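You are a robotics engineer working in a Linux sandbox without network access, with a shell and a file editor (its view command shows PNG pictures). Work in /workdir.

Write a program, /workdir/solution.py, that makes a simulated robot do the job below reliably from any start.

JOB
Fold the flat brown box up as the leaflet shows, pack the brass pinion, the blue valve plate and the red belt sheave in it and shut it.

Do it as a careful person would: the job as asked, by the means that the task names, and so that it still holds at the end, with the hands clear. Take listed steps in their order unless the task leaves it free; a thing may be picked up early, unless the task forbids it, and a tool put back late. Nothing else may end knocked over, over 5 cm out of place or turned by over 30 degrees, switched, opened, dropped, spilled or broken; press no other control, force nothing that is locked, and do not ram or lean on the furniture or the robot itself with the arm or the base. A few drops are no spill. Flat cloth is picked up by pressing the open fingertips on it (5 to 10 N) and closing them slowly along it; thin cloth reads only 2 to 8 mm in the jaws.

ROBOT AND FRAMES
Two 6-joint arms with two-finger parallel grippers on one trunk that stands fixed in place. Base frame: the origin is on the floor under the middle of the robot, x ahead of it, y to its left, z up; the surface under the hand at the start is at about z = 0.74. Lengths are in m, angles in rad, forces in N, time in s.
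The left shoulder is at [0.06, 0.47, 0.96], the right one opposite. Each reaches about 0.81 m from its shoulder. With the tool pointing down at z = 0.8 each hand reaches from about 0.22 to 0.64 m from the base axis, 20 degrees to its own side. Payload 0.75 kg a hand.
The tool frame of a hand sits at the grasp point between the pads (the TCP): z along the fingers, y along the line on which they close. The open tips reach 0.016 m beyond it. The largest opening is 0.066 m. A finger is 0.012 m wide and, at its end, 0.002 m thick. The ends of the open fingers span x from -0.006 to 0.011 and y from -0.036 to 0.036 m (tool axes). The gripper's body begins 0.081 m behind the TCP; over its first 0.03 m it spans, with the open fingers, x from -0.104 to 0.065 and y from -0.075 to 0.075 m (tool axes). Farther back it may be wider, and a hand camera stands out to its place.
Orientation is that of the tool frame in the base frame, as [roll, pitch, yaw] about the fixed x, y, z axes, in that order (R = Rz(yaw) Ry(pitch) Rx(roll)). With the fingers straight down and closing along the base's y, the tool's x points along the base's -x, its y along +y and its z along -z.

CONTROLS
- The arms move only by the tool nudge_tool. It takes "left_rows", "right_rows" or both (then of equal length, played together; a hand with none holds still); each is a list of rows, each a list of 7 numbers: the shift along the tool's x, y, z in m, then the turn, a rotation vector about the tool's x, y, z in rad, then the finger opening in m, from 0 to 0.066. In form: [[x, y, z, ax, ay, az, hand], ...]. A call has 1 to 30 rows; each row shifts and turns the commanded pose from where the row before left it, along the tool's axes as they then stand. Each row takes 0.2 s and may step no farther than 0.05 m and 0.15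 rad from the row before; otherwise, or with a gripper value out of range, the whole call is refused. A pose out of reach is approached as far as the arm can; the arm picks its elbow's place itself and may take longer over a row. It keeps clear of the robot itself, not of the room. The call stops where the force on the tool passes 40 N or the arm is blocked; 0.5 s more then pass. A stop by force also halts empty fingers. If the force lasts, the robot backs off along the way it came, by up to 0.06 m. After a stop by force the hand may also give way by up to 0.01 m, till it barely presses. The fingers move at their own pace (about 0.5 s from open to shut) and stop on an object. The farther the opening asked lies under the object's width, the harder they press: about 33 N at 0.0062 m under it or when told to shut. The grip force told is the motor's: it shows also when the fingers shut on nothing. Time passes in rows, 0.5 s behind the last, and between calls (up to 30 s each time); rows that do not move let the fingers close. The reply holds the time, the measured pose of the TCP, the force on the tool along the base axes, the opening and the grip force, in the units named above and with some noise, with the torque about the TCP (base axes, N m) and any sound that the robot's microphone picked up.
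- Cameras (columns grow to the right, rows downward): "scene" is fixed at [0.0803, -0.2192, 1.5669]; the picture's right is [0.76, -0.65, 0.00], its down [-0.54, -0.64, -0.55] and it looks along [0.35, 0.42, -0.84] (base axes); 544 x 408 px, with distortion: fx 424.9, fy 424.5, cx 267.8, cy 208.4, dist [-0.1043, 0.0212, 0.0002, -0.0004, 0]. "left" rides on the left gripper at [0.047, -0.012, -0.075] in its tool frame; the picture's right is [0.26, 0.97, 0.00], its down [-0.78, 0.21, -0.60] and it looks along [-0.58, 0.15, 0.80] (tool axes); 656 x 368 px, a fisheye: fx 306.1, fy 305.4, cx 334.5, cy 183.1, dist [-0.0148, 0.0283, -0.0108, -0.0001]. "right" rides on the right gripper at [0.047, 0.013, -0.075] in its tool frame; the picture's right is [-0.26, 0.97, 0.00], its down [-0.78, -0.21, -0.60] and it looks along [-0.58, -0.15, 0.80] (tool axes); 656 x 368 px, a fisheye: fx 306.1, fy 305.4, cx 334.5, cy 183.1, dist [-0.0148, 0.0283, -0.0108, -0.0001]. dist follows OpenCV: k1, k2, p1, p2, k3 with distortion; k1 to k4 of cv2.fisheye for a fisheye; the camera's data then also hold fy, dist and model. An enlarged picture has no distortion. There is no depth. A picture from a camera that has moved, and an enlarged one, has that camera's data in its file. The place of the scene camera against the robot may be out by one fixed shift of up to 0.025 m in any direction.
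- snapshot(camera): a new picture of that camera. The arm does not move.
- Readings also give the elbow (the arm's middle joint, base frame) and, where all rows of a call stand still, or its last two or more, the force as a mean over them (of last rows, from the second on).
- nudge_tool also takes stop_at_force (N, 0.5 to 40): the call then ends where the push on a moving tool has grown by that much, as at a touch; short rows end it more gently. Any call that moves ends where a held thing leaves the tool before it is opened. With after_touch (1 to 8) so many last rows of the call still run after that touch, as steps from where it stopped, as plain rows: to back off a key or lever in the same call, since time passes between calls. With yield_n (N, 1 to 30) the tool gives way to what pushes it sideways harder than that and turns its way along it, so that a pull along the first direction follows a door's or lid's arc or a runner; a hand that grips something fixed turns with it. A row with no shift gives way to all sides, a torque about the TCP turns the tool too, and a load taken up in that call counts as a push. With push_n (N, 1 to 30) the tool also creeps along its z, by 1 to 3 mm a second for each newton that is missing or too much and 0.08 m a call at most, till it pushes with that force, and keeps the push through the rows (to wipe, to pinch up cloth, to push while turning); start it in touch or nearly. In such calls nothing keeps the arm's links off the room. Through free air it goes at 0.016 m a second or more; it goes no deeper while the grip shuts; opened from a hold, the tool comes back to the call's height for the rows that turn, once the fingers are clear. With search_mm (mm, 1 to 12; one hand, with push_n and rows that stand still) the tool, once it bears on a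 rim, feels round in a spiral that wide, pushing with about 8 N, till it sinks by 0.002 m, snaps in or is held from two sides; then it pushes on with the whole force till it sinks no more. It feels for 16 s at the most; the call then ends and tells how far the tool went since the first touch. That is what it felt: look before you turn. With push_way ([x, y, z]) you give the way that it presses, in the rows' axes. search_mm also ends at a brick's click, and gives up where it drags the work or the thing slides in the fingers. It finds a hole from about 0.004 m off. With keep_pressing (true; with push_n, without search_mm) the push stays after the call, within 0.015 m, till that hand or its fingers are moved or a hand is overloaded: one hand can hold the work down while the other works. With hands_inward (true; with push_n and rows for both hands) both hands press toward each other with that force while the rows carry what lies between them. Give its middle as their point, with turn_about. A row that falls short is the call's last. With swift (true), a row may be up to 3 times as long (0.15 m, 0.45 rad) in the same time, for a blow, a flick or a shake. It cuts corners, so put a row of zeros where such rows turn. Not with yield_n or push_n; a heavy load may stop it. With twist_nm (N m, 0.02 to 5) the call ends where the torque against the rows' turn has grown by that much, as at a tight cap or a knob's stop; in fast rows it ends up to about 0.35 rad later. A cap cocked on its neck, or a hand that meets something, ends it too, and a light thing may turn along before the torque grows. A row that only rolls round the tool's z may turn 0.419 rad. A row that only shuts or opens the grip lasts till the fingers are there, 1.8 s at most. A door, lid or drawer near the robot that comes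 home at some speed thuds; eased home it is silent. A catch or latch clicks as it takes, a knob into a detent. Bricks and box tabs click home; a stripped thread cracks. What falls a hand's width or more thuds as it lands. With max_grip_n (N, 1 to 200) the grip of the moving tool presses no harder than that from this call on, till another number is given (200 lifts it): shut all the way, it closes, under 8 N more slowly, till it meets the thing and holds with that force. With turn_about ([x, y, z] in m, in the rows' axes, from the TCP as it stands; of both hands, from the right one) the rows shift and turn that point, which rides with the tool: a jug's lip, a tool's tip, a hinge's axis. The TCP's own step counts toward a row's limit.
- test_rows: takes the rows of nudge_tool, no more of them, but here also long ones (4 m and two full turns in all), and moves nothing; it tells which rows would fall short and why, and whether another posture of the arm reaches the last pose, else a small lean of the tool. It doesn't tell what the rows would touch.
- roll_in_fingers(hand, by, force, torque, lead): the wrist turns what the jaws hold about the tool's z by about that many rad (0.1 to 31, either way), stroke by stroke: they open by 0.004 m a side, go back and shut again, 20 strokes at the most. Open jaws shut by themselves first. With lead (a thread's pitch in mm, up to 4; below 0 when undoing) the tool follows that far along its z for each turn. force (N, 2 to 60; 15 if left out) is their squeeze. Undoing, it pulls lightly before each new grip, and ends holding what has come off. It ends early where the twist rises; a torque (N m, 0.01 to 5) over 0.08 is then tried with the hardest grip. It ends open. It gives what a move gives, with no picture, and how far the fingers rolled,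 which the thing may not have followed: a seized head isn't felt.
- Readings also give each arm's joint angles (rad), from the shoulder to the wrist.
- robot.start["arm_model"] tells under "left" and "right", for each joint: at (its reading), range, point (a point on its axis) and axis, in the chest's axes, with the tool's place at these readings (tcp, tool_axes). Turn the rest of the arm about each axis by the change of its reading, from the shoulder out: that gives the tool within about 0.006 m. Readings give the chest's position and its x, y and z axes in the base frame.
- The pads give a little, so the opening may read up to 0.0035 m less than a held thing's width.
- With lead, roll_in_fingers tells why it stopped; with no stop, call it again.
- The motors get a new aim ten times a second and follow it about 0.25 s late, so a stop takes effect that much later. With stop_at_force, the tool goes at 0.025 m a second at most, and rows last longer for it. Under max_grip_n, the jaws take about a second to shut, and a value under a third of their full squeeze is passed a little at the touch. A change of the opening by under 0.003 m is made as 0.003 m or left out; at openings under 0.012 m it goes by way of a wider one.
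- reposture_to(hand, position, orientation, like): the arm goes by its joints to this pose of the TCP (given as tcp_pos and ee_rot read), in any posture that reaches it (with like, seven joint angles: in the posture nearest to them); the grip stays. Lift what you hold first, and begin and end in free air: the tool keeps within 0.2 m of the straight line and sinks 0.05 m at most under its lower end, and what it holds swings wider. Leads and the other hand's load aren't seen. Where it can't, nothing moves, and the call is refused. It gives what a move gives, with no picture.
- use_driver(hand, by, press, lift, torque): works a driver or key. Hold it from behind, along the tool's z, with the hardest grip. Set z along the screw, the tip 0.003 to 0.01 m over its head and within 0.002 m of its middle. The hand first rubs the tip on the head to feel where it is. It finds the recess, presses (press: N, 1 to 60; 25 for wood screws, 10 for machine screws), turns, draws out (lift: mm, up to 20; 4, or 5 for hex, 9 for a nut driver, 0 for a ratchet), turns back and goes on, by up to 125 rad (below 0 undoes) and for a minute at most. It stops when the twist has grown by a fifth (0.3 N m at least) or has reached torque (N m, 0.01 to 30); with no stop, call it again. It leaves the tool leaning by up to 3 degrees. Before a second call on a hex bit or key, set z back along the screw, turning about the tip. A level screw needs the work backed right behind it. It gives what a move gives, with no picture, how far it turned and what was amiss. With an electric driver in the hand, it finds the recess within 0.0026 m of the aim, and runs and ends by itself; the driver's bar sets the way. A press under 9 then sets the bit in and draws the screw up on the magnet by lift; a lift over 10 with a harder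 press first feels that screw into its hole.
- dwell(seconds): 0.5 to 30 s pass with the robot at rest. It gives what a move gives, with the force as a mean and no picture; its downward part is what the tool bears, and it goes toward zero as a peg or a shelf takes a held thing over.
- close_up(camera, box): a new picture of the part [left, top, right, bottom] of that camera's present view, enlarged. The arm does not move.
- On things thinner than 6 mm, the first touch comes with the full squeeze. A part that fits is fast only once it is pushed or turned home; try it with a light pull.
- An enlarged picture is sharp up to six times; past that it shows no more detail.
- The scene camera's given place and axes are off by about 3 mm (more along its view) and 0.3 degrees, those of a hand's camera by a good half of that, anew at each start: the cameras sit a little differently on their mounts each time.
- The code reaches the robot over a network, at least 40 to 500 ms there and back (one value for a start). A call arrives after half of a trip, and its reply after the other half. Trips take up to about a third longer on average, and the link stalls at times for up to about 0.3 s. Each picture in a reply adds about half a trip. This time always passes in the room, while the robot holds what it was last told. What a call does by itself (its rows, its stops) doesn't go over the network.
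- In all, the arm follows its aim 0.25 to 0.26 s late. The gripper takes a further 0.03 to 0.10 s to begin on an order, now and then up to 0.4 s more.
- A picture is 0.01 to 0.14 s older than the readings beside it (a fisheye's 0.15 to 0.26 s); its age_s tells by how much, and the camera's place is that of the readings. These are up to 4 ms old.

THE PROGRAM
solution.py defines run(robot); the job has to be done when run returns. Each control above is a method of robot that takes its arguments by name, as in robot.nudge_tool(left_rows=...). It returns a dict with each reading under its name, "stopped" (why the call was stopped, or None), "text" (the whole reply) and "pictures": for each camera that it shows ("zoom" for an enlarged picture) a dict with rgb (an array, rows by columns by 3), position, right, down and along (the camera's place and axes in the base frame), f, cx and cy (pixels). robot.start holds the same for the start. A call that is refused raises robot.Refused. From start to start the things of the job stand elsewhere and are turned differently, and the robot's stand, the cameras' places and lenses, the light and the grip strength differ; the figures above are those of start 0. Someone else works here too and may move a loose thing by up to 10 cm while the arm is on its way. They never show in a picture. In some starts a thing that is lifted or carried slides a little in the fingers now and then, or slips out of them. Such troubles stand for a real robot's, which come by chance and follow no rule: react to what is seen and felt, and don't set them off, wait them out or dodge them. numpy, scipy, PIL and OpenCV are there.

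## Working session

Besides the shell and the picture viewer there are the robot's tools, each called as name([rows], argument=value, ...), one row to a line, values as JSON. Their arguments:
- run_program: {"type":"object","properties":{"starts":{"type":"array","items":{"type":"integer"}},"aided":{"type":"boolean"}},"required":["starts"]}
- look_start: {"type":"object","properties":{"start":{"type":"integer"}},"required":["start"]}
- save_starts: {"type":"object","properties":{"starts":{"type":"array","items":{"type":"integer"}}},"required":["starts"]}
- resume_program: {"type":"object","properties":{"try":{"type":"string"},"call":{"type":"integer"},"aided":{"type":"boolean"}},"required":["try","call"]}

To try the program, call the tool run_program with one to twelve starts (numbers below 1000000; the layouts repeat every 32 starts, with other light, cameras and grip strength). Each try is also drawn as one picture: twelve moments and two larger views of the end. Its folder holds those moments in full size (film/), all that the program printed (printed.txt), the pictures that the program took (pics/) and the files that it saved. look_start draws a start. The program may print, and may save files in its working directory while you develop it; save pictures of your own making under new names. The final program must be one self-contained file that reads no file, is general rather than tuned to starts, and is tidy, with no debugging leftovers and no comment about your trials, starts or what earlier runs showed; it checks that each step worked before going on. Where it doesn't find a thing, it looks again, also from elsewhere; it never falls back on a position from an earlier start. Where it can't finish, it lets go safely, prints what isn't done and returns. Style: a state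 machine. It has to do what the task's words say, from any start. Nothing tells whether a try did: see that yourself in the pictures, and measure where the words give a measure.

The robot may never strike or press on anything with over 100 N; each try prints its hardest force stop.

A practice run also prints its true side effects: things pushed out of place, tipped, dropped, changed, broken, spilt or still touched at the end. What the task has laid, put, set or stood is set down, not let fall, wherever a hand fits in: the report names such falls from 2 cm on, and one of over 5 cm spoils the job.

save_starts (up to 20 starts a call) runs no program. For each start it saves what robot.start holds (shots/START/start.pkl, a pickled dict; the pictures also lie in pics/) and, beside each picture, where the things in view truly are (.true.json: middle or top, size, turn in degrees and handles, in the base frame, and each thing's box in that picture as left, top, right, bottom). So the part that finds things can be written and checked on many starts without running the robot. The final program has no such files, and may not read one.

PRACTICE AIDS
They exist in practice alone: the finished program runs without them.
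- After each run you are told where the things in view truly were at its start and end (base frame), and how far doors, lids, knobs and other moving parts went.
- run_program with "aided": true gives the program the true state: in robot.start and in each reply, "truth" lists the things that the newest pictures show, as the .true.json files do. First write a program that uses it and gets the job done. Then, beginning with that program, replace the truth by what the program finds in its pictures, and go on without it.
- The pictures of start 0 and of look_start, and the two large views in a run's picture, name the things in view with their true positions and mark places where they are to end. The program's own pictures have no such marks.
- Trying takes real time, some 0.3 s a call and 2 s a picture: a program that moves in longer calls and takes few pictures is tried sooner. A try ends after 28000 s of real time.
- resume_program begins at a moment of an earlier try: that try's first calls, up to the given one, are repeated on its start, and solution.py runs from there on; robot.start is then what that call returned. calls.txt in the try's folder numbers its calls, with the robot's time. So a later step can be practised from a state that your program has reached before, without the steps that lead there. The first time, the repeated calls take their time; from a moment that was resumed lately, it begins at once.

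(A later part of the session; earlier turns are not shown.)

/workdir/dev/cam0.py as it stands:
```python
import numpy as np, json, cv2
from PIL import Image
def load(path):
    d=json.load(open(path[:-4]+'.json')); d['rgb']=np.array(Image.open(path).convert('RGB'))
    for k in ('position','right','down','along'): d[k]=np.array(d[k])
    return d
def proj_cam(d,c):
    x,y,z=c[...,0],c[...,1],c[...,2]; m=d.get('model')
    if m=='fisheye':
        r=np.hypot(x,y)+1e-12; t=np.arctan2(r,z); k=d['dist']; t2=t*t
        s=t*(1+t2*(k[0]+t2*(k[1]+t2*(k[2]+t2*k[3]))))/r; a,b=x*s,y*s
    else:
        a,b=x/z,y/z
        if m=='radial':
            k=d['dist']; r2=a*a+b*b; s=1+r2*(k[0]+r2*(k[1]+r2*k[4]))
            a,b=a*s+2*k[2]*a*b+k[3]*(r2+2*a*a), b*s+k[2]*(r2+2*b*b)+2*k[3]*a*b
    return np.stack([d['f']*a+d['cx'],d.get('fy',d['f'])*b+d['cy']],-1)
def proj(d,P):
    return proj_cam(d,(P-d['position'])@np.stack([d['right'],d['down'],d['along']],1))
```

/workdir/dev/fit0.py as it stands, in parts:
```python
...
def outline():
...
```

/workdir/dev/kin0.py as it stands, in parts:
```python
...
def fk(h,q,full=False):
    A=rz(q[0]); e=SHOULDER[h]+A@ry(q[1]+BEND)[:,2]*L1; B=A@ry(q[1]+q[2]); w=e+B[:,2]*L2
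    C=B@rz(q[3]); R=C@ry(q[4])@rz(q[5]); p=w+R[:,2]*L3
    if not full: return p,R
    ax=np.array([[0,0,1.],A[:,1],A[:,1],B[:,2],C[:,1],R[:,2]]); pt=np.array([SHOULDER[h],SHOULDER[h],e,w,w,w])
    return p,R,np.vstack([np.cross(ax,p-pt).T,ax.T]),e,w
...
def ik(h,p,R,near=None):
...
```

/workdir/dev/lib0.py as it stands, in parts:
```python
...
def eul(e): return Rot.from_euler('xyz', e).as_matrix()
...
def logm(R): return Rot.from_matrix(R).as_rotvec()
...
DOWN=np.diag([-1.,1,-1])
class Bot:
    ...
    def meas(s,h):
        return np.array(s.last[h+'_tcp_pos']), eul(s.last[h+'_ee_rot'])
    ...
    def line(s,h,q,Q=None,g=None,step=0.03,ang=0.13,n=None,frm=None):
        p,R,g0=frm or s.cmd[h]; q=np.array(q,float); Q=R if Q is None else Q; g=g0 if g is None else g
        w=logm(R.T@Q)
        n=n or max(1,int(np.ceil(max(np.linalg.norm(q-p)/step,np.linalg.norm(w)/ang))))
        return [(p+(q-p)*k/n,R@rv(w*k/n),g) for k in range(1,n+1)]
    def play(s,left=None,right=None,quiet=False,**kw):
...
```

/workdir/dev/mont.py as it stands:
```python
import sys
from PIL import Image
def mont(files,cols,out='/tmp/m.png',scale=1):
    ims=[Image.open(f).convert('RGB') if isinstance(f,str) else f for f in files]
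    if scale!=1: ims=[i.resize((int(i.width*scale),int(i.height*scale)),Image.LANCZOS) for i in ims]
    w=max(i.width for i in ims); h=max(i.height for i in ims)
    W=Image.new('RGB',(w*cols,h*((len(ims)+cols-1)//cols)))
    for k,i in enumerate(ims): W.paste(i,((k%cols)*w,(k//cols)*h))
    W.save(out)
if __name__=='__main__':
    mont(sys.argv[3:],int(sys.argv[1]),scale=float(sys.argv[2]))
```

View /tmp/m.png

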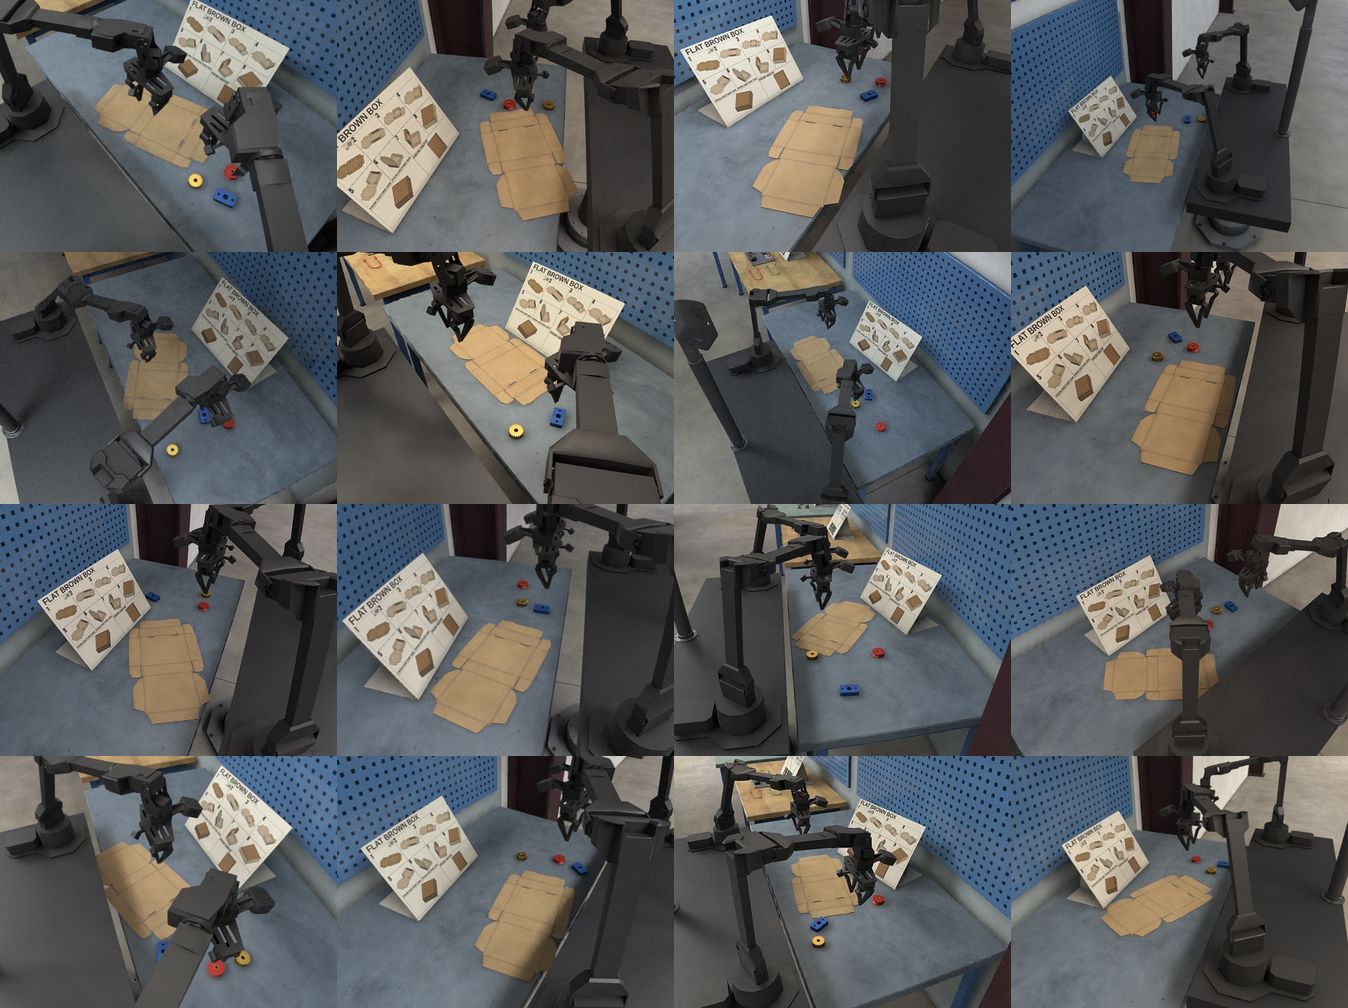

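```bash
cd /workdir; cat dev/lib0.py dev/cam0.py dev/kin0.py - > solution.py <<'E'
def run(robot):
    b=Bot(robot); L=[]
    M=np.array([-1,1,1,-1,1,-1.])
    def go(q,n):
        P={}
        for h in ('left','right'):
            t=q*(M if h=='left' else 1); q0=cur[h]
            P[h]=[(*fk(h,q0+(t-q0)*k/n),0.02) for k in range(1,n+1)]; cur[h]=t
        r=b.play(**P,quiet=True)
        rec={h:(cur[h],ik(h,*b.meas(h),cur[h]),r[h+'_contact_force'],r[h+'_torque']) for h in cur}; L.append(rec)
    cur={h:ik(h,*b.meas(h)) for h in ('left','right')}
    for q in ([0.6,0.45,1.55,0.3,0.9,0.5],[0.55,0.85,0.75,-0.4,1.3,-0.5],[0.5,0.15,2.0,0.5,0.6,1.0]):
        q=np.array(q); go(q,18)
        for j in range(6):
            e=np.eye(6)[j]*0.04
            go(q+e,2); go(q,2); go(q-e,2); go(q,2)
    pickle.dump(L,open('fr.pkl','wb'))
E
```

```text
(no output)
```

run_program(starts=[14], aided=true)

```text
start 14: the program ran to its end; ended at 106 s after 75 calls; force stops 0; side effects: none; picture: runs/014_start14/film.png
truly, at the start (base frame, m): flat brown box middle [0.419, 0.017, 0.741], turned -7.0 degrees; brass pinion middle [0.292, -0.276, 0.749], turned -168.0 degrees; flat brown box inside top [0.419, 0.019, 0.743], turned -7.0 degrees; blue valve plate middle [0.323, -0.189, 0.749], turned 29.0 degrees; red belt sheave middle [0.602, -0.138, 0.749], turned -168.0 degrees; flat brown box left back ear middle [0.319, 0.13, 0.741], turned to 0.0 degrees (shut 90.0, open 0.0); flat brown box left side middle [0.306, 0.032, 0.741], turned to 0.0 degrees (shut 90.0, open 0.0); flat brown box back wall middle [0.432, 0.116, 0.741], turned to -0.0 degrees (shut 90.0, open 0.0); flat brown box left lid wing middle [0.341, 0.225, 0.741], turned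 to 0.0 degrees (shut 90.0, open 0.0); flat brown box lid middle [0.444, 0.209, 0.741], turned to 0.0 degrees (shut 90.0, open 0.0); flat brown box left front ear middle [0.292, -0.069, 0.741], turned to -0.0 degrees (shut 90.0, open 0.0); flat brown box inner wall middle [0.399, -0.132, 0.741], turned to 0.0 degrees (shut 90.0, open 0.0); flat brown box front wall middle [0.406, -0.081, 0.741], turned to -0.0 degrees (shut 90.0, open 0.0); flat brown box right back ear middle [0.545, 0.1, 0.741], turned to 0.0 degrees (shut 90.0, open 0.0); flat brown box wall top middle [0.402, -0.107, 0.741], turned to -0.0 degrees (shut 90.0, open 0.0); flat brown box right side middle [0.532, 0.002, 0.741], turned to 0.0 degrees (shut 90.0, open 0.0)
truly, at the end (base frame, m): flat brown box middle [0.419, 0.017, 0.741], turned -7.0 degrees; brass pinion middle [0.292, -0.276, 0.749], turned -168.0 degrees; flat brown box inside top [0.419, 0.019, 0.743], turned -7.0 degrees; blue valve plate middle [0.323, -0.189, 0.749], turned 29.0 degrees; red belt sheave middle [0.602, -0.138, 0.749], turned -168.0 degrees; flat brown box lid middle [0.444, 0.209, 0.741], turned to 0.0 degrees (shut 90.0, open 0.0); flat brown box left lid wing middle [0.341, 0.225, 0.741], turned to 0.0 degrees (shut 90.0, open 0.0); flat brown box back wall middle [0.432, 0.116, 0.741], turned to -0.0 degrees (shut 90.0, open 0.0); flat brown box lid flap middle [0.455, 0.298, 0.741], turned to 0.0 degrees (shut 90.0, open 0.0); flat brown box inner wall middle [0.399, -0.132, 0.741], turned to 0.0 degrees (shut 90.0, open 0.0); flat brown box wall top middle [0.402, -0.107, 0.741], turned to -0.0 degrees (shut 90.0, open 0.0); flat brown box left back ear middle [0.319, 0.13, 0.741], turned to 0.0 degrees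 (shut 90.0, open 0.0); flat brown box right lid wing middle [0.547, 0.198, 0.741], turned to 0.0 degrees (shut 90.0, open 0.0); flat brown box front wall middle [0.406, -0.081, 0.741], turned to -0.0 degrees (shut 90.0, open 0.0); flat brown box right front ear middle [0.519, -0.098, 0.741], turned to -0.0 degrees (shut 90.0, open 0.0); flat brown box right back ear middle [0.545, 0.1, 0.741], turned to 0.0 degrees (shut 90.0, open 0.0)
truly, parts that move: flat brown box left back ear turns from 90 (shut) to 0 (open) degrees: 0 at the start, 0 to 0 on the way, 0 at the end; flat brown box left side turns from 90 (shut) to 0 (open) degrees: 0 at the start, 0 to 0 on the way, 0 at the end; flat brown box back wall turns from 90 (shut) to 0 (open) degrees: -0 at the start, -0 to -0 on the way, -0 at the end; flat brown box left lid wing turns from 90 (shut) to 0 (open) degrees: 0 at the start, 0 to 0 on the way, 0 at the end; flat brown box lid turns from 90 (shut) to 0 (open) degrees: 0 at the start, 0 to 0 on the way, 0 at the end; flat brown box left front ear turns from 90 (shut) to 0 (open) degrees: -0 at the start, -0 to -0 on the way, -0 at the end; flat brown box inner wall turns from 90 (shut) to 0 (open) degrees: 0 at the start, 0 to 0 on the way, 0 at the end; flat brown box front wall turns from 90 (shut) to 0 (open) degrees: -0 at the start, -0 to -0 on the way, -0 at the end
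```

```bash
cd /workdir; cat > /tmp/c.py <<'E'
exec(open('/workdir/dev/fit0.py').read())
L=pickle.load(open('/workdir/runs/014_start14/fr.pkl','rb'))
for i,r in enumerate(L):
    k=i%25
    if k==0: print('pose',r['right'][0])
    if k==0 or (k-1)%4 in (0,1,2,3) and i<50 or (k-1)%4 in (1,3): print((k-1)//4,'+--+'[(k-1)%4],*[' '.join(f'{x:4.0f}' for x in (r[h][1]-r[h][0])*1000)+' |' for h in r], np.round(r['right'][2]).astype(int))
E
python3 /tmp/c.py
```

```text
pose [0.6  0.45 1.55 0.3  0.9  0.5 ]
-1 +    1   -2  -15   -8   14    0 |   -3  -10   12   -8    3   -1 | [-6 -4  1]
0 +    7   -2   -8  -10    4    1 |   -6   -5    8   -6    2    3 | [-6 -6  1]
0 -   -1   -3   -6   -9   -0    7 |    3   -5    7   -5   -1    5 | [-2  0  0]
0 -   -3   -2   -2   -8   -3    7 |    3   -4    5   -3    8    0 | [-7 -5  0]
0 +    7   -2    0  -15   -4   11 |   -6   -3    2   -4    6    2 | [-4 -2  1]
1 +    7   -8   -1   -6    3    4 |   -6   -6    3   -0    2   -4 | [-4 -1  2]
1 -    6   18   -0   -9    1    3 |   -6   20    2   -8    5    3 | [ 4  3 -2]
1 -    6   18   -1   -7    5    5 |   -6   21    3   -3    1    3 | [ 3  0 -4]
1 +    5  -12    1   -6   -1    1 |   -7   -6    2   -4    5   -0 | [-4 -4  2]
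2 +    6   -6   -7  -12    2    8 |   -6   -3  -10   -3    4   -2 | [1 1 2]
2 -    5   -6    6   -6    4    4 |   -6    0    4   -6    5    4 | [-5 -4  1]
2 -    5   -6    7   -8    5    2 |   -6   -1   12   -5    2    3 | [-5 -4  0]
2 +    6   -4  -12   -9   10    7 |   -3   -0  -13  -11    7    4 | [1 0 2]
3 +    5   -5   -8   -5    4    5 |   -3   -1   -8  -14    7    3 | [-1 -1  1]
3 -    5   -4   -7  -15    7    6 |   -4   -1   -8   -4    6    5 | [-1 -1  2]
3 -    6   -1   -9  -18    4    6 |   -4   -1   -6   -1    3    4 | [3 2 2]
3 +    5   -3   -8   -5    6    6 |   -4   -1   -6   -7    5    3 | [ 0 -1  2]
4 +    4   -2   -6   -5   -5    5 |   -4    0   -6   -8    5    3 | [-2 -2  1]
4 -    4   -3   -4   -6    7    4 |   -3    0   -5   -5    8    6 | [1 1 2]
4 -    5   -3   -3   -8    6    6 |   -4    0   -5   -5   11    2 | [-1 -1  2]
4 +    5   -2   -4   -9   -2    6 |   -4   -0   -2   -3   -7    1 | [3 1 1]
5 +    5   -2   -5  -10    1   14 |   -3    0    2   -6    4   -7 | [-1 -2  1]
5 -    5   -2   -3   -9    1   -6 |   -4   -0    2   -1    3    6 | [-4 -3  0]
5 -    5   -3   -1  -10   -2   -1 |   -3    1    0   -6    6   12 | [-4 -4 -1]
5 +    5   -2   -3   -6    4    7 |   -4    0    1   -7    4   -1 | [-3 -3  0]
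pose [ 0.55  0.85  0.75 -0.4   1.3  -0.5 ]
-1 +   -4    8  -14  -18   13   -2 |    5    5   -5    5    5    4 | [-15  -8  -1]
0 +    4   10  -14  -11    3   -2 |   -2   10  -19    5   19   -1 | [-14  -9  -1]
0 -    0   11   -9  -13   11    3 |    5   10  -19    2   19   -0 | [-8 -6 -2]
0 -   -3    9   -7  -14    6    6 |    4    7  -12    0    9   -1 | [-6 -2  1]
0 +    1   12   -8  -11    9    1 |   -0   11  -18    1   14   -2 | [2 1 2]
1 +    2   -5   -7  -11    3    2 |   -0   11  -21    0   18    1 | [-12  -8  -1]
1 -    2   29   -4  -12    2    1 |   -1   35  -15    1   10    1 | [11  6 -1]
1 -    2   25   -6  -13    5    4 |   -0   34  -11   -1    9   -2 | [11  6 -1]
1 +    2   -4    2  -11    3    1 |    0    4   -6   -0    7    2 | [-7 -4  0]
2 +    2    1  -12  -11    6    2 |   -0   11  -11    3    5    1 | [6 4 2]
2 -    1    5   -7  -13   12   -1 |    0   12  -14   -1   14    0 | [-13  -8  -1]
2 -    2    3   -4  -12    9    0 |   -0   13  -13    0   15   -4 | [-3 -2  1]
2 +    1    9   -8  -13    1    2 |    0   11  -17    0   10   -4 | [6 4 2]
3 +    1   12    0   -6   -3    2 |   -0   12  -17    2   13   -5 | [0 0 2]
3 -    2   10   -5  -21    5    1 |    0   12  -16    3   10   -3 | [-1 -1  0]
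3 -    2   10  -17  -16   15    4 |   -0   11  -14    6   13   -5 | [-4 -3  0]
3 +    1   10  -17  -10   12    6 |   -1   11  -15    2    9   -5 | [ 0 -1  1]
4 +    2    9  -14  -12    6    8 |   -1    9  -12    3    6   -4 | [-3 -1  0]
4 -    2   11  -12  -11    7    5 |    0   11  -14   -0   19   -4 | [-10  -6   0]
4 -    1   13   -8  -13    2    5 |   -1   14  -17    2   15   -5 | [-6 -4  0]
4 +    3   11    4  -14   -8    4 |   -0   13   -6    3   -5   -5 | [4 2 0]
5 +    2   11   -2  -15    6   14 |   -0   14   -9    0    8   -6 | [-2  0 -1]
5 -    1   11   -5  -13    7   -4 |   -0   12  -13    5    6    1 | [0 0 2]
5 -    1   11   -9  -12   11   -1 |   -0   15  -18   -0    9    3 | [6 4 2]
5 +    1   10   -6  -12    4    8 |   -1   13  -13    2    5  -12 | [6 4 2]
pose [0.5  0.15 2.   0.5  0.6  1.  ]
-1 +   -2   15   -6  -19    2   31 |    4   16  -10   -7    8  -10 | [ 6  5 -2]
0 -   -0   10    1  -26   -1   23 |    1   14   -5    5    1   -7 | [ 6  4 -2]
0 +    8    9    2  -27    1   19 |   -6   14    1   -0   -3   -1 | [ 4  2 -2]
1 -   10   17    1  -29    4   26 |   -5   17    2   -0    0   -3 | [ 4  1 -3]
1 +    9   -8    2  -19    5   15 |   -5   -6    2   -2   -1   -1 | [-2 -3  1]
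2 -    6   -3    9  -20    6   17 |   -5   -3    6   -7    2    4 | [-6 -4  0]
2 +    6   -4   -6  -15    2   12 |   -4   -2  -11    4   -1   -9 | [0 0 2]
3 -    6   -3   -1  -31   -2   24 |   -5   -2   -8   -1    4   -1 | [-1 -1  2]
3 +    6   -3   -0  -13    1   17 |   -5   -2   -5   -7    1   -4 | [0 0 2]
4 -    6   -3   -1  -26    5   23 |   -4   -2   -4   -4    7   -1 | [-1 -1  1]
4 +    6   -4    2  -22   -3   18 |   -5   -1   -2   -2    3   -4 | [-3 -2  1]
5 -    7   -1    0  -20    1    5 |   -5   -1   -2   -7    1   13 | [ 0 -1  1]
5 +    6   -1   -1  -21    2   22 |   -5   -1   -1   -0   -0   -7 | [-1 -1  0]
```

```bash
cd /workdir; cat > /tmp/c.py <<'E'
exec(open('/workdir/dev/fit0.py').read())
L=pickle.load(open('/workdir/runs/014_start14/fr.pkl','rb'))
S=pickle.load(open('/workdir/shots/14/start.pkl','rb'))
for h in ('left','right'):
    p0,R0=np.array(S[h+'_tcp_pos']),eul(S[h+'_ee_rot']); print(h,p0,S[h+'_ee_rot'],S['arm_model'][h] if 0 else '')
    for hyp in (0,1):
        D=DOWN@R0.T if hyp else np.eye(3)
        E=[]
        for r in L:
            p,R=fk(h,r[h][0]); pc=p0+D@(p-p0); Rc=D@R
            pm,Rm=fk(h,r[h][1]); E.append(np.r_[(pm-pc)*1000,logm(Rm@Rc.T)*1000,(r[h][1]-ik(h,pc,Rc,r[h][0]))*1000])
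        E=np.array(E).reshape(3,25,12); print(np.round(E.mean(1),1))
for s in range(8):
    S=pickle.load(open(f'/workdir/shots/{s}/start.pkl','rb')); print([(S[h+'_tcp_pos'],S[h+'_ee_rot']) for h in ('left','right')])
print(S['arm_model']['left'])
E
python3 /tmp/c.py
```

```text
left [0.3417 0.09   1.0068] [3.121, -0.014, 3.138] 
[[  1.6   0.1   2.6  -8.4   0.3   3.    4.7  -2.   -4.   -8.7   2.8   4.8]
 [ -0.9  -1.1  -4.5  -5.8  13.7   1.4   1.2   9.7  -7.4 -12.8   5.9   2.7]
 [  0.8   0.    0.4 -11.    2.3   1.6   6.    0.9   0.5 -22.1   0.7  18.8]]
[[  0.2   2.    2.1  12.2  14.3  -0.8   3.2   3.1 -17.    9.6  31.8  -9.6]
 [ -1.6  -0.5  -5.9  14.8  27.7  -2.5  -1.4  27.4 -37.4  -6.6  37.8  17.5]
 [ -0.1   1.7   1.8   9.6  16.2  -2.3   4.4   0.3 -14.4  23.   31.1 -22.4]]
right [ 0.4051 -0.3411  0.9812] [-3.136, -0.017, -3.14] 
[[  1.   -2.6  -0.3  -5.6   1.4  -2.8  -3.9  -0.1  -0.1  -5.4   4.2   2.3]
 [ -0.    0.3  -3.7  -4.1   8.7  -1.9   0.2  12.9 -13.8   1.7  10.5  -2.2]
 [  1.7  -1.3  -0.4  -1.9  -1.4  -0.7  -4.3   2.6  -2.7  -1.5   0.7  -2.9]]
[[ -0.9  -3.   -2.2 -11.1  18.4  -1.2  -4.7   6.4  -6.3  -2.7  21.6   3.5]
 [ -1.1   0.3  -8.1  -9.7  25.7  -0.3  -0.1  26.2 -28.    8.4  26.5 -11.7]
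 [  0.3  -1.7  -1.3  -7.5  15.6   0.9  -5.3   6.8 -10.  -10.   20.8   8.9]]
[([0.3233, 0.144, 1.0006], [3.124, -0.012, 3.138]), ([0.3337, -0.1138, 1.0405], [-3.124, -0.014, -3.134])]
[([0.3959, 0.1283, 0.97], [3.124, -0.019, 3.136]), ([0.3908, -0.1425, 0.9716], [-3.126, -0.017, -3.135])]
[([0.3273, 0.1332, 0.9826], [3.122, -0.016, 3.138]), ([0.3864, -0.1544, 0.9724], [-3.124, -0.018, -3.136])]
[([0.4248, 0.214, 0.975], [3.126, -0.019, 3.136]), ([0.2642, -0.1187, 1.0675], [-3.122, -0.011, -3.138])]
[([0.353, 0.0081, 1.0017], [3.128, -0.012, 3.134]), ([0.4204, -0.346, 1.065], [-3.136, -0.019, -3.14])]
[([0.2627, 0.1234, 1.0714], [3.122, -0.011, 3.138]), ([0.3739, -0.1837, 0.9903], [-3.126, -0.018, -3.137])]
[([0.4123, 0.3342, 1.0696], [3.133, -0.019, 3.14]), ([0.3418, -0.0824, 0.983], [-3.124, -0.014, -3.135])]
[([0.3328, 0.1183, 1.0386], [3.123, -0.016, 3.138]), ([0.3246, -0.1396, 1.0479], [-3.122, -0.014, -3.14])]
{'at': [0.91054, 0.3166, 0.0, 1.21492, 0.00105, 1.63502, 0.90565], 'range': [[-3.05433, 3.05433], [-1.81514, 1.22173], [0.0, 0.0], [0.03491, 3.10669], [-3.05433, 3.05433], [-1.8326, 2.19911], [-3.05433, 3.05433]], 'point': [[0.06, 0.47, -0.0481], [0.06, 0.47, 0.0], [0.06, 0.47, 0.0], [0.152, 0.3515, 0.2665], [0.2746, 0.1937, 0.2744], [0.3359, 0.1148, 0.2783], [0.3342, 0.1168, 0.1736]], 'axis': [[0.0, 0.0, -1.0], [0.7898, 0.6134, 0.0], [0.0, 0.0, 0.0], [0.7898, 0.6134, 0.0], [-0.6129, 0.7892, -0.0391], [0.7898, 0.6133, -0.0011], [0.0162, -0.0192, 0.9997]], 'slides': [False, False, False, False, False, False, False], 'tcp': [0.3327, 0.1186, 0.0786], 'tool_axes': [[-0.9999, 0.0038, 0.0155], [0.0041, 0.9998, 0.0191], [-0.0154, 0.0192, -0.9997]]}
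```

```bash
cd /workdir; sed -n '/^def run/,$p' runs/012_start14/solution.py; cut -c1-230 runs/012_start14/printed.txt | grep -v '^t=' | cut -c1-200 | head -60
```

```text
def run(robot):
    b=Bot(robot); T=truth(robot.start); B=T['flat brown box']; c=np.array(B['centre']); c[2]=0.74; a=np.radians(B['yaw']); A=Rz(a)
    for h in ('left','right'):
        q=qread(robot.start,h); p,R=fk(h,q); print(p-b.meas(h)[0],logm(R.T@b.meas(h)[1]),ik(h,*b.meas(h))-q)
    for x in (0.20,0.23,0.26,0.29):
        for nm,R in (('cam',DOWN),('rail',rz(1.57)@DOWN)):
            path=b.line('left',[x,0.12,0.98],R,n=1); path+=b.line('left',[x,0.12,0.76],R,n=22,frm=path[-1])
            print(x,nm,robot.test_rows(left_rows=b.rows('left',path))['text'][:230])
    rng=np.random.default_rng(1); L=[]
    for h,o in (('left','right'),('right','left')):
        sg=1 if h=='left' else -1
        b.play(**{o:b.line(o,[0.3,-0.38*sg,1.02],DOWN,0.066)},quiet=True)
        k=0
        while k<24:
            p=c+A@[rng.uniform(-0.06,0.1),rng.uniform(-0.13,0.13)+0.03*sg,rng.uniform(0.06,0.2)]
            az=np.arctan2(*(p-SHOULDER[h])[1::-1])
            R=rz(az)@rv([rng.uniform(-0.6,0.6),rng.uniform(-0.6,0.2),0])@rz(rng.uniform(-1.8,1.8))@DOWN
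            path=b.line(h,p,R); q=qread(b.last,h); ok=True; qs=[]
            for pp,RR,g in path:
                q=ik(h,pp,RR,q)
                if q is None or q[2]<0.6 or q[4]<0.3 or abs(q[5])>2.9 or q[4]>2.1: ok=False; break
                qs.append(q)
            if not ok or len(path)<3: continue
            r=b.play(**{h:path},quiet=True); k+=1
            if 'reach' in r['text']: print(r['text'][-300:])
            r2=robot.dwell(seconds=0.5); s=robot.snapshot(camera=h)
            L.append(dict(h=h,qs=qs,r={k:v for k,v in r.items() if k!='truth'},r2={k:v for k,v in r2.items() if k!='truth'},pic=s['pictures'][h]))
    pickle.dump(L,open('cal.pkl','wb'))
    print(angles(r))
[-0.0005 -0.0003 -0.    ] [ 0.0006 -0.0018 -0.0013] [ 0.0007 -0.0009  0.0014  0.0011 -0.002  -0.0006]
[ 0.0002 -0.0001  0.0006] [ 0.001  -0.0009 -0.0001] [ 0.0011 -0.0003  0.0024 -0.0013 -0.0026  0.0013]
Traceback (most recent call last):
  File "solution.py", line 100, in run
    print(x,nm,robot.test_rows(left_rows=b.rows('left',path))['text'][:230])
               ~~~~~~~~~~~~~~~^^^^^^^^^^^^^^^^^^^^^^^^^^^^^^^
Refused: 0.0661 is not a number from 0 to 0.066
```

```bash
cd /workdir; sed -n '/^def run/,$p' runs/011_start7/solution.py;  cut -c1-260 runs/011_start7/printed.txt | head -40; sed -n '/^def run/,$p' runs/009_start7/solution.py | head -50
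```

```text
def run(robot):
    b=Bot(robot); T=truth(robot.start); B=T['flat brown box']; c=np.array(B['centre']); c[2]=0.74; a=np.radians(B['yaw']); A=Rz(a)
    W=lambda u,v,w: c+A@np.array([u,v,w])/1000
    def tcp(tip,R,g,side=0): return tip-R@np.array([0.002,side*(g/2+0.001),0.016])
    def tip(h,g,side):
        p,R=b.meas(h); return np.round(A.T@(p+R@np.array([0.002,side*(g/2+0.001),0.016])-c)*1000,1)
    R=toolR(A@[0.0,-0.5,-1],A@[1,0,0])
    b.play(left=b.line('left',tcp(W(55,45,40),R,0),R,0.06))
    b.play(left=b.line('left',tcp(W(55,45,0),R,0),step=0.01))
    r=b.play(left=b.line('left',tcp(W(55,50,-16),R,0),step=0.005))
    R=toolR(A@[0,0.3,-1],A@[0,1,0]); g=0.066
    def go(v,w,u=108,**k):
        r=b.play(right=b.line('right',tcp(W(u,v,w),R,g,-1),R,g,**k),quiet=True); T=truth(r); print((round(v),round(w)),tip('right',g,-1),r['right_contact_force'],angles(r).split('|')[0][4:-7],T.get('right side',{}).get('now'),T.get('right front ear',{}).get('now')); return r
    go(-150,100); go(-150,20); go(-150,-10,step=0.005)
    w0=tip('right',g,-1)[2]
    go(-150,w0+1)
    for v in (-135,-125,-118): go(v,w0+1,n=3)
    for th in (8,16,24,32,40,50,60): 
        t=np.radians(th); r=go(-73-45*np.cos(t),w0+5+58*np.sin(t),n=2)
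    robot.snapshot(camera='right')
    go(-150,w0+55,n=6)
    r=go(-150,w0+12)
    if truth(r)['right front ear']['now']<5: return
    for v in (-100,-85,-73):
        go(v,w0+12 if v<-90 else w0+25,n=5); go(-140,w0+12,n=5)
    for v in (-60,-45,-30):
        go(-100,w0+28); go(v,w0+28,n=8); robot.snapshot(camera='right'); go(-110,w0+28,n=8)
    for k in range(2):
        r=robot.dwell(seconds=10); print(angles(r))
    robot.snapshot(camera='left'); robot.snapshot(camera='scene')
t=3.2 left p=[0.3998 0.152  0.8   ] err_mm=[-0.5 -3.2  4.8] rot_deg=[-0.3 -0.2 -0.2] F=[-1.7, 1.3, 2.3] w=0.06 q=[0.599, 0.503, 0.0, 1.871, 0.705, 0.586, -1.487]
t=4.8 left p=[0.3998 0.1508 0.7646] err_mm=[-0.5 -4.4  9.4] rot_deg=[-0.9 -0.  -0.2] F=[-4.3, 3.7, 11.2] w=0.0603 q=[0.595, 0.593, 0.0, 1.871, 0.827, 0.525, -1.623]
t=6.1 left p=[0.4032 0.1489 0.7644] err_mm=[  3.2 -11.3  25.2] rot_deg=[-2.5 -0.5 -0. ] F=[-9.5, 10.0, 32.7] w=0.0611 q=[0.586, 0.6, 0.0, 1.871, 0.89, 0.522, -1.689]
(-150, 100) [ 104.9 -149.2   99.2] [-10.3, -9.4, 0.2] [0.352, 0.099, 0.741] yaw 3.0  0.0 0.0
(-150, 20) [ 108.  -145.7   25.8] [1.3, 1.9, 2.2] [0.352, 0.098, 0.741] yaw 3.0  0.0 0.0
(-150, -10) [ 106.7 -146.7   -1.5] [-4.5, -3.3, 9.3] [0.352, 0.098, 0.741] yaw 3.0  0.0 0.0
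(-150, 0) [ 106.6 -146.8   -1.6] [-0.6, 0.8, 3.4] [0.352, 0.098, 0.741] yaw 3.0  0.0 0.0
(-135, 0) [ 110.1 -138.8   -0.6] [-12.4, -12.7, 2.2] [0.352, 0.098, 0.741] yaw 3.0  0.0 -0.0
(-125, 0) [ 113.4 -137.5   -1.4] [-17.0, -20.1, 5.3] [0.353, 0.098, 0.741] yaw 4.0  0.0 0.1
(-118, 0) [ 117.3 -135.9   -1.4] [-15.0, -21.7, 6.2] [0.355, 0.098, 0.741] yaw 5.0  0.0 0.0
(-118, 12) [ 117.5 -136.     0.9] [-8.4, -15.4, -0.2] [0.355, 0.098, 0.741] yaw 5.0  0.0 2.4
(-116, 19) [ 117.8 -135.4    7.8] [-8.3, -13.9, -1.0] [0.356, 0.098, 0.741] yaw 5.0  0.0 8.8
(-114, 27) [ 118.2 -134.1   13.3] [-4.6, -11.1, -1.1] [0.356, 0.098, 0.741] yaw 5.0  0.0 14.7
(-111, 34) [ 118.9 -127.7   27.7] [-9.8, -15.8, 3.1] [0.356, 0.098, 0.741] yaw 5.0  -0.0 30.0
(-107, 41) [ 118.7 -117.    42. ] [-10.5, -15.0, 3.3] [0.356, 0.098, 0.741] yaw 5.0  0.0 47.4
(-102, 48) [ 108.4 -103.7   47.5] [-7.4, -8.6, 1.4] [0.356, 0.098, 0.741] yaw 5.0  0.9 21.3
(-96, 54) [ 108.3 -103.6   47.5] [-7.7, -8.5, 1.0] [0.356, 0.098, 0.741] yaw 5.0  0.9 21.3
(-150, 54) [ 103.3 -157.2   34.8] [12.4, 12.1, -2.8] [0.356, 0.098, 0.741] yaw 5.0  0.9 21.3
(-150, 10) [ 107.4 -153.6   10.3] [1.4, 2.4, 2.7] [0.356, 0.098, 0.741] yaw 5.0  0.9 21.3
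(-100, 10) [ 116.6 -121.1    3.5] [-14.2, -20.1, 4.2] [0.359, 0.098, 0.741] yaw 6.0  -0.0 25.1
(-140, 10) [ 102.7 -138.     1.5] [11.4, 13.4, -0.9] [0.359, 0.098, 0.741] yaw 6.0  0.3 22.3
(-85, 24) [ 110.9 -108.7   14.2] [-11.2, -14.1, 2.9] [0.359, 0.098, 0.741] yaw 6.0  0.0 43.5
(-140, 10) [  98.6 -145.     1.5] [7.7, 12.7, 0.2] [0.359, 0.098, 0.741] yaw 6.0  0.0 22.3
(-73, 24) [ 109.5 -107.    12.3] [-12.0, -13.2, 2.3] [0.36, 0.098, 0.741] yaw 6.0  0.0 43.9
(-140, 10) [  97.3 -152.1    1.4] [8.2, 12.5, 1.0] [0.36, 0.097, 0.741] yaw 6.0  0.0 22.1
(-100, 26) [ 104.4 -131.2   16.1] [-11.5, -11.9, 1.9] [0.36, 0.097, 0.741] yaw 6.0  0.0 22.1
(-60, 26) [ 106.3 -102.1   14.9] [-8.1, -10.8, 1.9] [0.36, 0.097, 0.741] yaw 6.0  0.0 22.1
(-110, 26) [  99.4 -148.8    3.5] [11.9, 11.7, -4.1] [0.36, 0.097, 0.741] yaw 6.0  0.0 22.1
(-100, 26) [ 105.1 -143.1   14.2] [-9.5, -10.3, 3.6] [0.36, 0.097, 0.741] yaw 6.0  0.0 22.1
(-45, 26) [ 105.4 -100.    15.5] [-10.9, -12.3, 2.8] [0.36, 0.097, 0.741] yaw 6.0  0.0 22.1
(-110, 26) [  98.6 -161.8    2.9] [10.4, 12.0, -3.9] [0.36, 0.097, 0.741] yaw 6.0  0.0 22.1
(-100, 26) [ 103.5 -156.3   13.2] [-8.7, -9.0, 1.4] [0.36, 0.097, 0.741] yaw 6.0  0.0 22.1
(-30, 26) [104.6 -98.6  15.2] [-10.5, -13.1, 2.6] [0.36, 0.097, 0.741] yaw 6.0  0.0 22.1
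(-110, 26) [  97.8 -175.     3.7] [10.9, 10.5, -3.7] [0.36, 0.097, 0.741] yaw 6.0  0.0 22.1
box [0.36, 0.097, 0.741] yaw 6.0 tilt 0 | BW=0 FW=-0 IW=0 LBE=0 LS=0 L=-0 RBE=0 RFE=22 RLW=-0 RS=0 WT=0
box [0.36, 0.097, 0.741] yaw 6.0 tilt 0 | BW=0 FW=-0 IW=0 LBE=0 LS=0 L=-0 RBE=0 RFE=22 RLW=-0 RS=0 WT=0
def run(robot):
    b=Bot(robot); T=truth(robot.start); B=T['flat brown box']; c=np.array(B['centre']); c[2]=0.74; a=np.radians(B['yaw']); A=Rz(a)
    W=lambda u,v,w: c+A@np.array([u,v,w])/1000
    def tcp(tip,R,g,side=0): return tip-R@np.array([0.002,side*(g/2+0.001),0.016])
    def tip(h,g,side):
        p,R=b.meas(h); return np.round(A.T@(p+R@np.array([0.002,side*(g/2+0.001),0.016])-c)*1000,1)
    R=toolR(A@[0.3,0.5,-1],A@[-0.86,0.51,0])
    b.play(right=b.line('right',tcp(W(-40,-20,40),R,0),R,0.06))
    r=b.play(right=b.line('right',tcp(W(-40,-20,-14),R,0),step=0.005))
    R=toolR(A@[-0.2,0,-1],A@[1,0,0]); g=0.066
    def go(u,w,v=5,**k):
        r=b.play(left=b.line('left',tcp(W(u,v,w),R,g,1),R,g,**k),quiet=True); print((round(u),round(w)),tip('left',g,1),r['left_contact_force'],angles(r).split('|')[0],truth(r).get('right side',{}).get('now')); return r
    def zoom(): robot.close_up(camera='left',box=[350,80,500,200])
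    go(155,100); go(155,20); go(155,-10,step=0.005)
    w0=tip('left',g,1)[2]
    go(155,w0+1)
    for u in (140,130,125): go(u,w0+1,n=3)
    zoom()
    for w in (4,7,10,13,16,20,25,30,35,40): 
        r=go(123-w*0.4,w0+w,n=2)
        if w in (7,10,16): zoom()
    robot.snapshot(camera='left'); robot.snapshot(camera='scene')
    if truth(r)['right side']['now']<5: return
    go(150,w0+45,n=6)
    go(150,w0+12)
    for u in (120,105,95,85):
        go(u,w0+12 if u>100 else w0+25,n=5); go(150,w0+12,n=5)
    for u in (70,60,45):
        go(110,w0+25); go(u,w0+25,n=8); robot.snapshot(camera='left'); go(140,w0+25,n=8)
    for k in range(2):
        r=robot.dwell(seconds=10); print(angles(r))
    robot.snapshot(camera='left'); robot.snapshot(camera='scene')
```

```bash
cd /workdir; cat > /tmp/top.py <<'E'
exec(open('/workdir/dev/fit0.py').read())
import glob
from mont import mont
ims=[]
Y,X=np.meshgrid(np.arange(0.7,-0.55,-0.0035),np.arange(0.95,0.1,-0.0035)); G=np.stack([X,Y,0*X+0.74],-1)
px_=lambda x,y:(int((0.7-y)/0.0035),int((0.95-x)/0.0035))
for s in range(16):
    acc=None
    for cam in ('scene',):
        d=load(glob.glob(f'/workdir/shots/{s}/pics/*{cam}.png')[0]); px=proj(d,G).astype(np.float32)
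        im=cv2.remap(d['rgb'],px[...,0],px[...,1],cv2.INTER_LINEAR)
    for x in (0.2,0.4,0.6,0.8): cv2.line(im,px_(x,0.7),px_(x,-0.55),(0,255,0),1)
    cv2.line(im,px_(0.1,0),px_(0.95,0),(0,255,0),1)
    cv2.putText(im,str(s),(3,15),0,0.5,(255,255,0),1)
    T={t['name']:t for t in json.load(open(glob.glob(f'/workdir/shots/{s}/pics/*scene.true.json')[0]))['things']}
    print(s,[(T[k]['centre'][:2],T[k]['yaw']) if k in T else None for k in ('flat brown box',)],[T[k]['centre'][:2] for k in ('brass pinion','blue valve plate','red belt sheave') if k in T])
    ims.append(Image.fromarray(im))
mont(ims,4)
E
python3 /tmp/top.py
```

```text
0 [([0.436, 0.18], 21.0)] [[0.35, -0.041], [0.382, -0.143], [0.464, -0.098]]
1 [([0.405, 0.091], 23.0)] [[0.319, -0.123], [0.579, -0.146], [0.48, -0.099]]
2 [([0.41, 0.209], 17.0)] [[0.513, -0.178], [0.365, -0.1], [0.365, -0.229]]
3 [([0.469, 0.159], 10.0)] [[0.262, -0.136], [0.344, -0.115], [0.568, -0.132]]
4 [([0.392, 0.004], -28.0)] [[0.326, -0.302], [0.509, -0.22], [0.584, -0.29]]
5 [([0.503, 0.198], 3.0)] [[0.339, -0.046], [0.48, -0.083], [0.397, -0.179]]
6 [([0.382, 0.317], 2.0)] [[0.418, 0.002], [0.515, 0.026], [0.465, -0.183]]
7 [([0.348, 0.102], 3.0)] [[0.541, -0.043], [0.525, -0.208], [0.427, -0.156]]
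8 [([0.468, 0.15], 29.0)] [[0.416, -0.27], [0.653, -0.144], [0.4, -0.167]]
9 [([0.439, 0.175], -11.0)] [[0.44, -0.144], [0.35, -0.117], [0.468, -0.302]]
10 [([0.387, 0.083], -37.0)] [[0.284, -0.095], [0.391, -0.317], [0.551, -0.123]]
11 [([0.371, 0.237], -39.0)] [[0.511, -0.174], [0.48, -0.252], [0.47, -0.067]]
12 [([0.333, 0.156], 19.0)] [[0.524, -0.181], [0.301, -0.077], [0.434, -0.18]]
13 [([0.353, 0.12], 12.0)] [[0.529, -0.104], [0.278, -0.16], [0.378, -0.175]]
14 [([0.419, 0.017], -7.0)] [[0.292, -0.276], [0.323, -0.189], [0.602, -0.138]]
15 [([0.432, 0.074], -27.0)] [[0.322, -0.188], [0.276, -0.271], [0.426, -0.275]]
```

View /tmp/m.png

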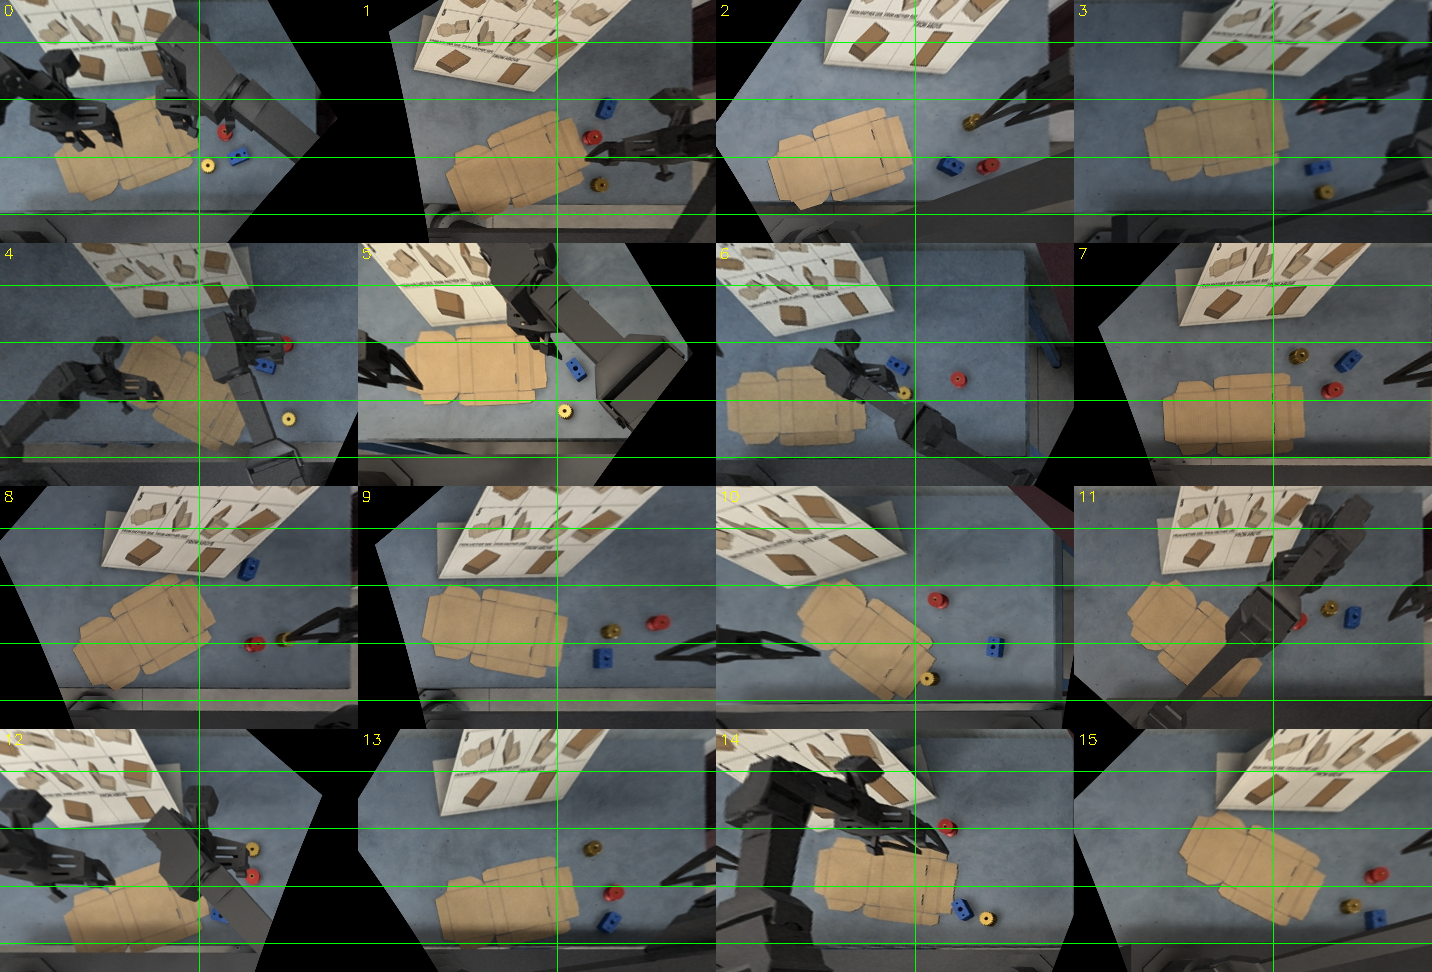

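```bash
cd /workdir; cat > dev/20_box.py <<'E'


# The blank: outlines in mm in the frame of its base (u across, v toward the lid, w up)

HALF = 0.0015
SIDE = [(91.5, -75), (136.5, -75), (136.5, 75), (91.5, 75)]
FRONT_EAR = [(94, -73.5), (94, -133), (125, -133), (135, -113), (135, -73.5)]
BACK_EAR = [(94, 73.5), (135, 73.5), (135, 105), (125, 125.5), (94, 125.5)]
WING = [(86, 127.5), (92, 129), (98, 132), (107, 140.5), (116, 152.5), (124.5, 168), (124.5, 244), (86, 258)]


def mirrored(outline):
    return [(-u, v) for u, v in outline[::-1]]


def symmetric(half):
    return half + mirrored(half)


# name: parent, a point on the crease, the axis about which it folds up, outline
PANELS = {
    "base": (None, (0, 0), (0, 0), symmetric([(91.5, -76.5), (91.5, 76.5)])),
    "far side": ("base", (91.5, 0), (0, -1), SIDE),
    "near side": ("base", (-91.5, 0), (0, 1), mirrored(SIDE)),
    "far front ear": ("far side", (0, -73.5), (-1, 0), FRONT_EAR),
    "near front ear": ("near side", (0, -73.5), (-1, 0), mirrored(FRONT_EAR)),
    "far back ear": ("far side", (0, 73.5), (1, 0), BACK_EAR),
    "near back ear": ("near side", (0, 73.5), (1, 0), mirrored(BACK_EAR)),
    "front wall": ("base", (0, -76.5), (-1, 0), symmetric([(93, -123), (93, -83), (91.5, -76.5)])),
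    "wall top": ("front wall", (0, -121.5), (-1, 0), symmetric([(88.5, -128.2), (88.5, -121.5)])),
    "inner wall": ("wall top", (0, -128.2), (-1, 0),
                   symmetric([(33, -172.5), (34, -176), (66, -176), (67, -172.5), (85.5, -172.5), (88.5, -128.2)])),
    "back wall": ("base", (0, 76.5), (1, 0), symmetric([(91.5, 76.5), (91.5, 123)])),
    "lid": ("back wall", (0, 121.5), (1, 0), symmetric([(88, 121.5), (88, 266.5)])),
    "far wing": ("lid", (86, 0), (0, -1), WING),
    "near wing": ("lid", (-86, 0), (0, 1), mirrored(WING)),
    "flap": ("lid", (0, 265), (1, 0), symmetric([(83, 265), (71, 302)])),
}
E
cat > /tmp/d.py <<'E'
import numpy as np,cv2
exec(open('/workdir/dev/20_box.py').read())
im=cv2.imread('/tmp/comp.png'); im=cv2.resize(im,None,fx=1.25,fy=1.25,interpolation=cv2.INTER_CUBIC)
for p in PANELS.values():
    po=np.array(p[3]); cv2.polylines(im,[np.int32((np.c_[po[:,1]+185,po[:,0]+145]*5+0.125)*16)],True,(0,0,255),1,cv2.LINE_AA,4)
H=im.shape[0]
a=im[H//2+100:]; b=im[:H//2-100][::-1]
cv2.imwrite('/tmp/m.png',np.vstack([a[:,:1250],a[:,1250:2500]]))
E
python3 /tmp/d.py
```

```text
(no output)
```

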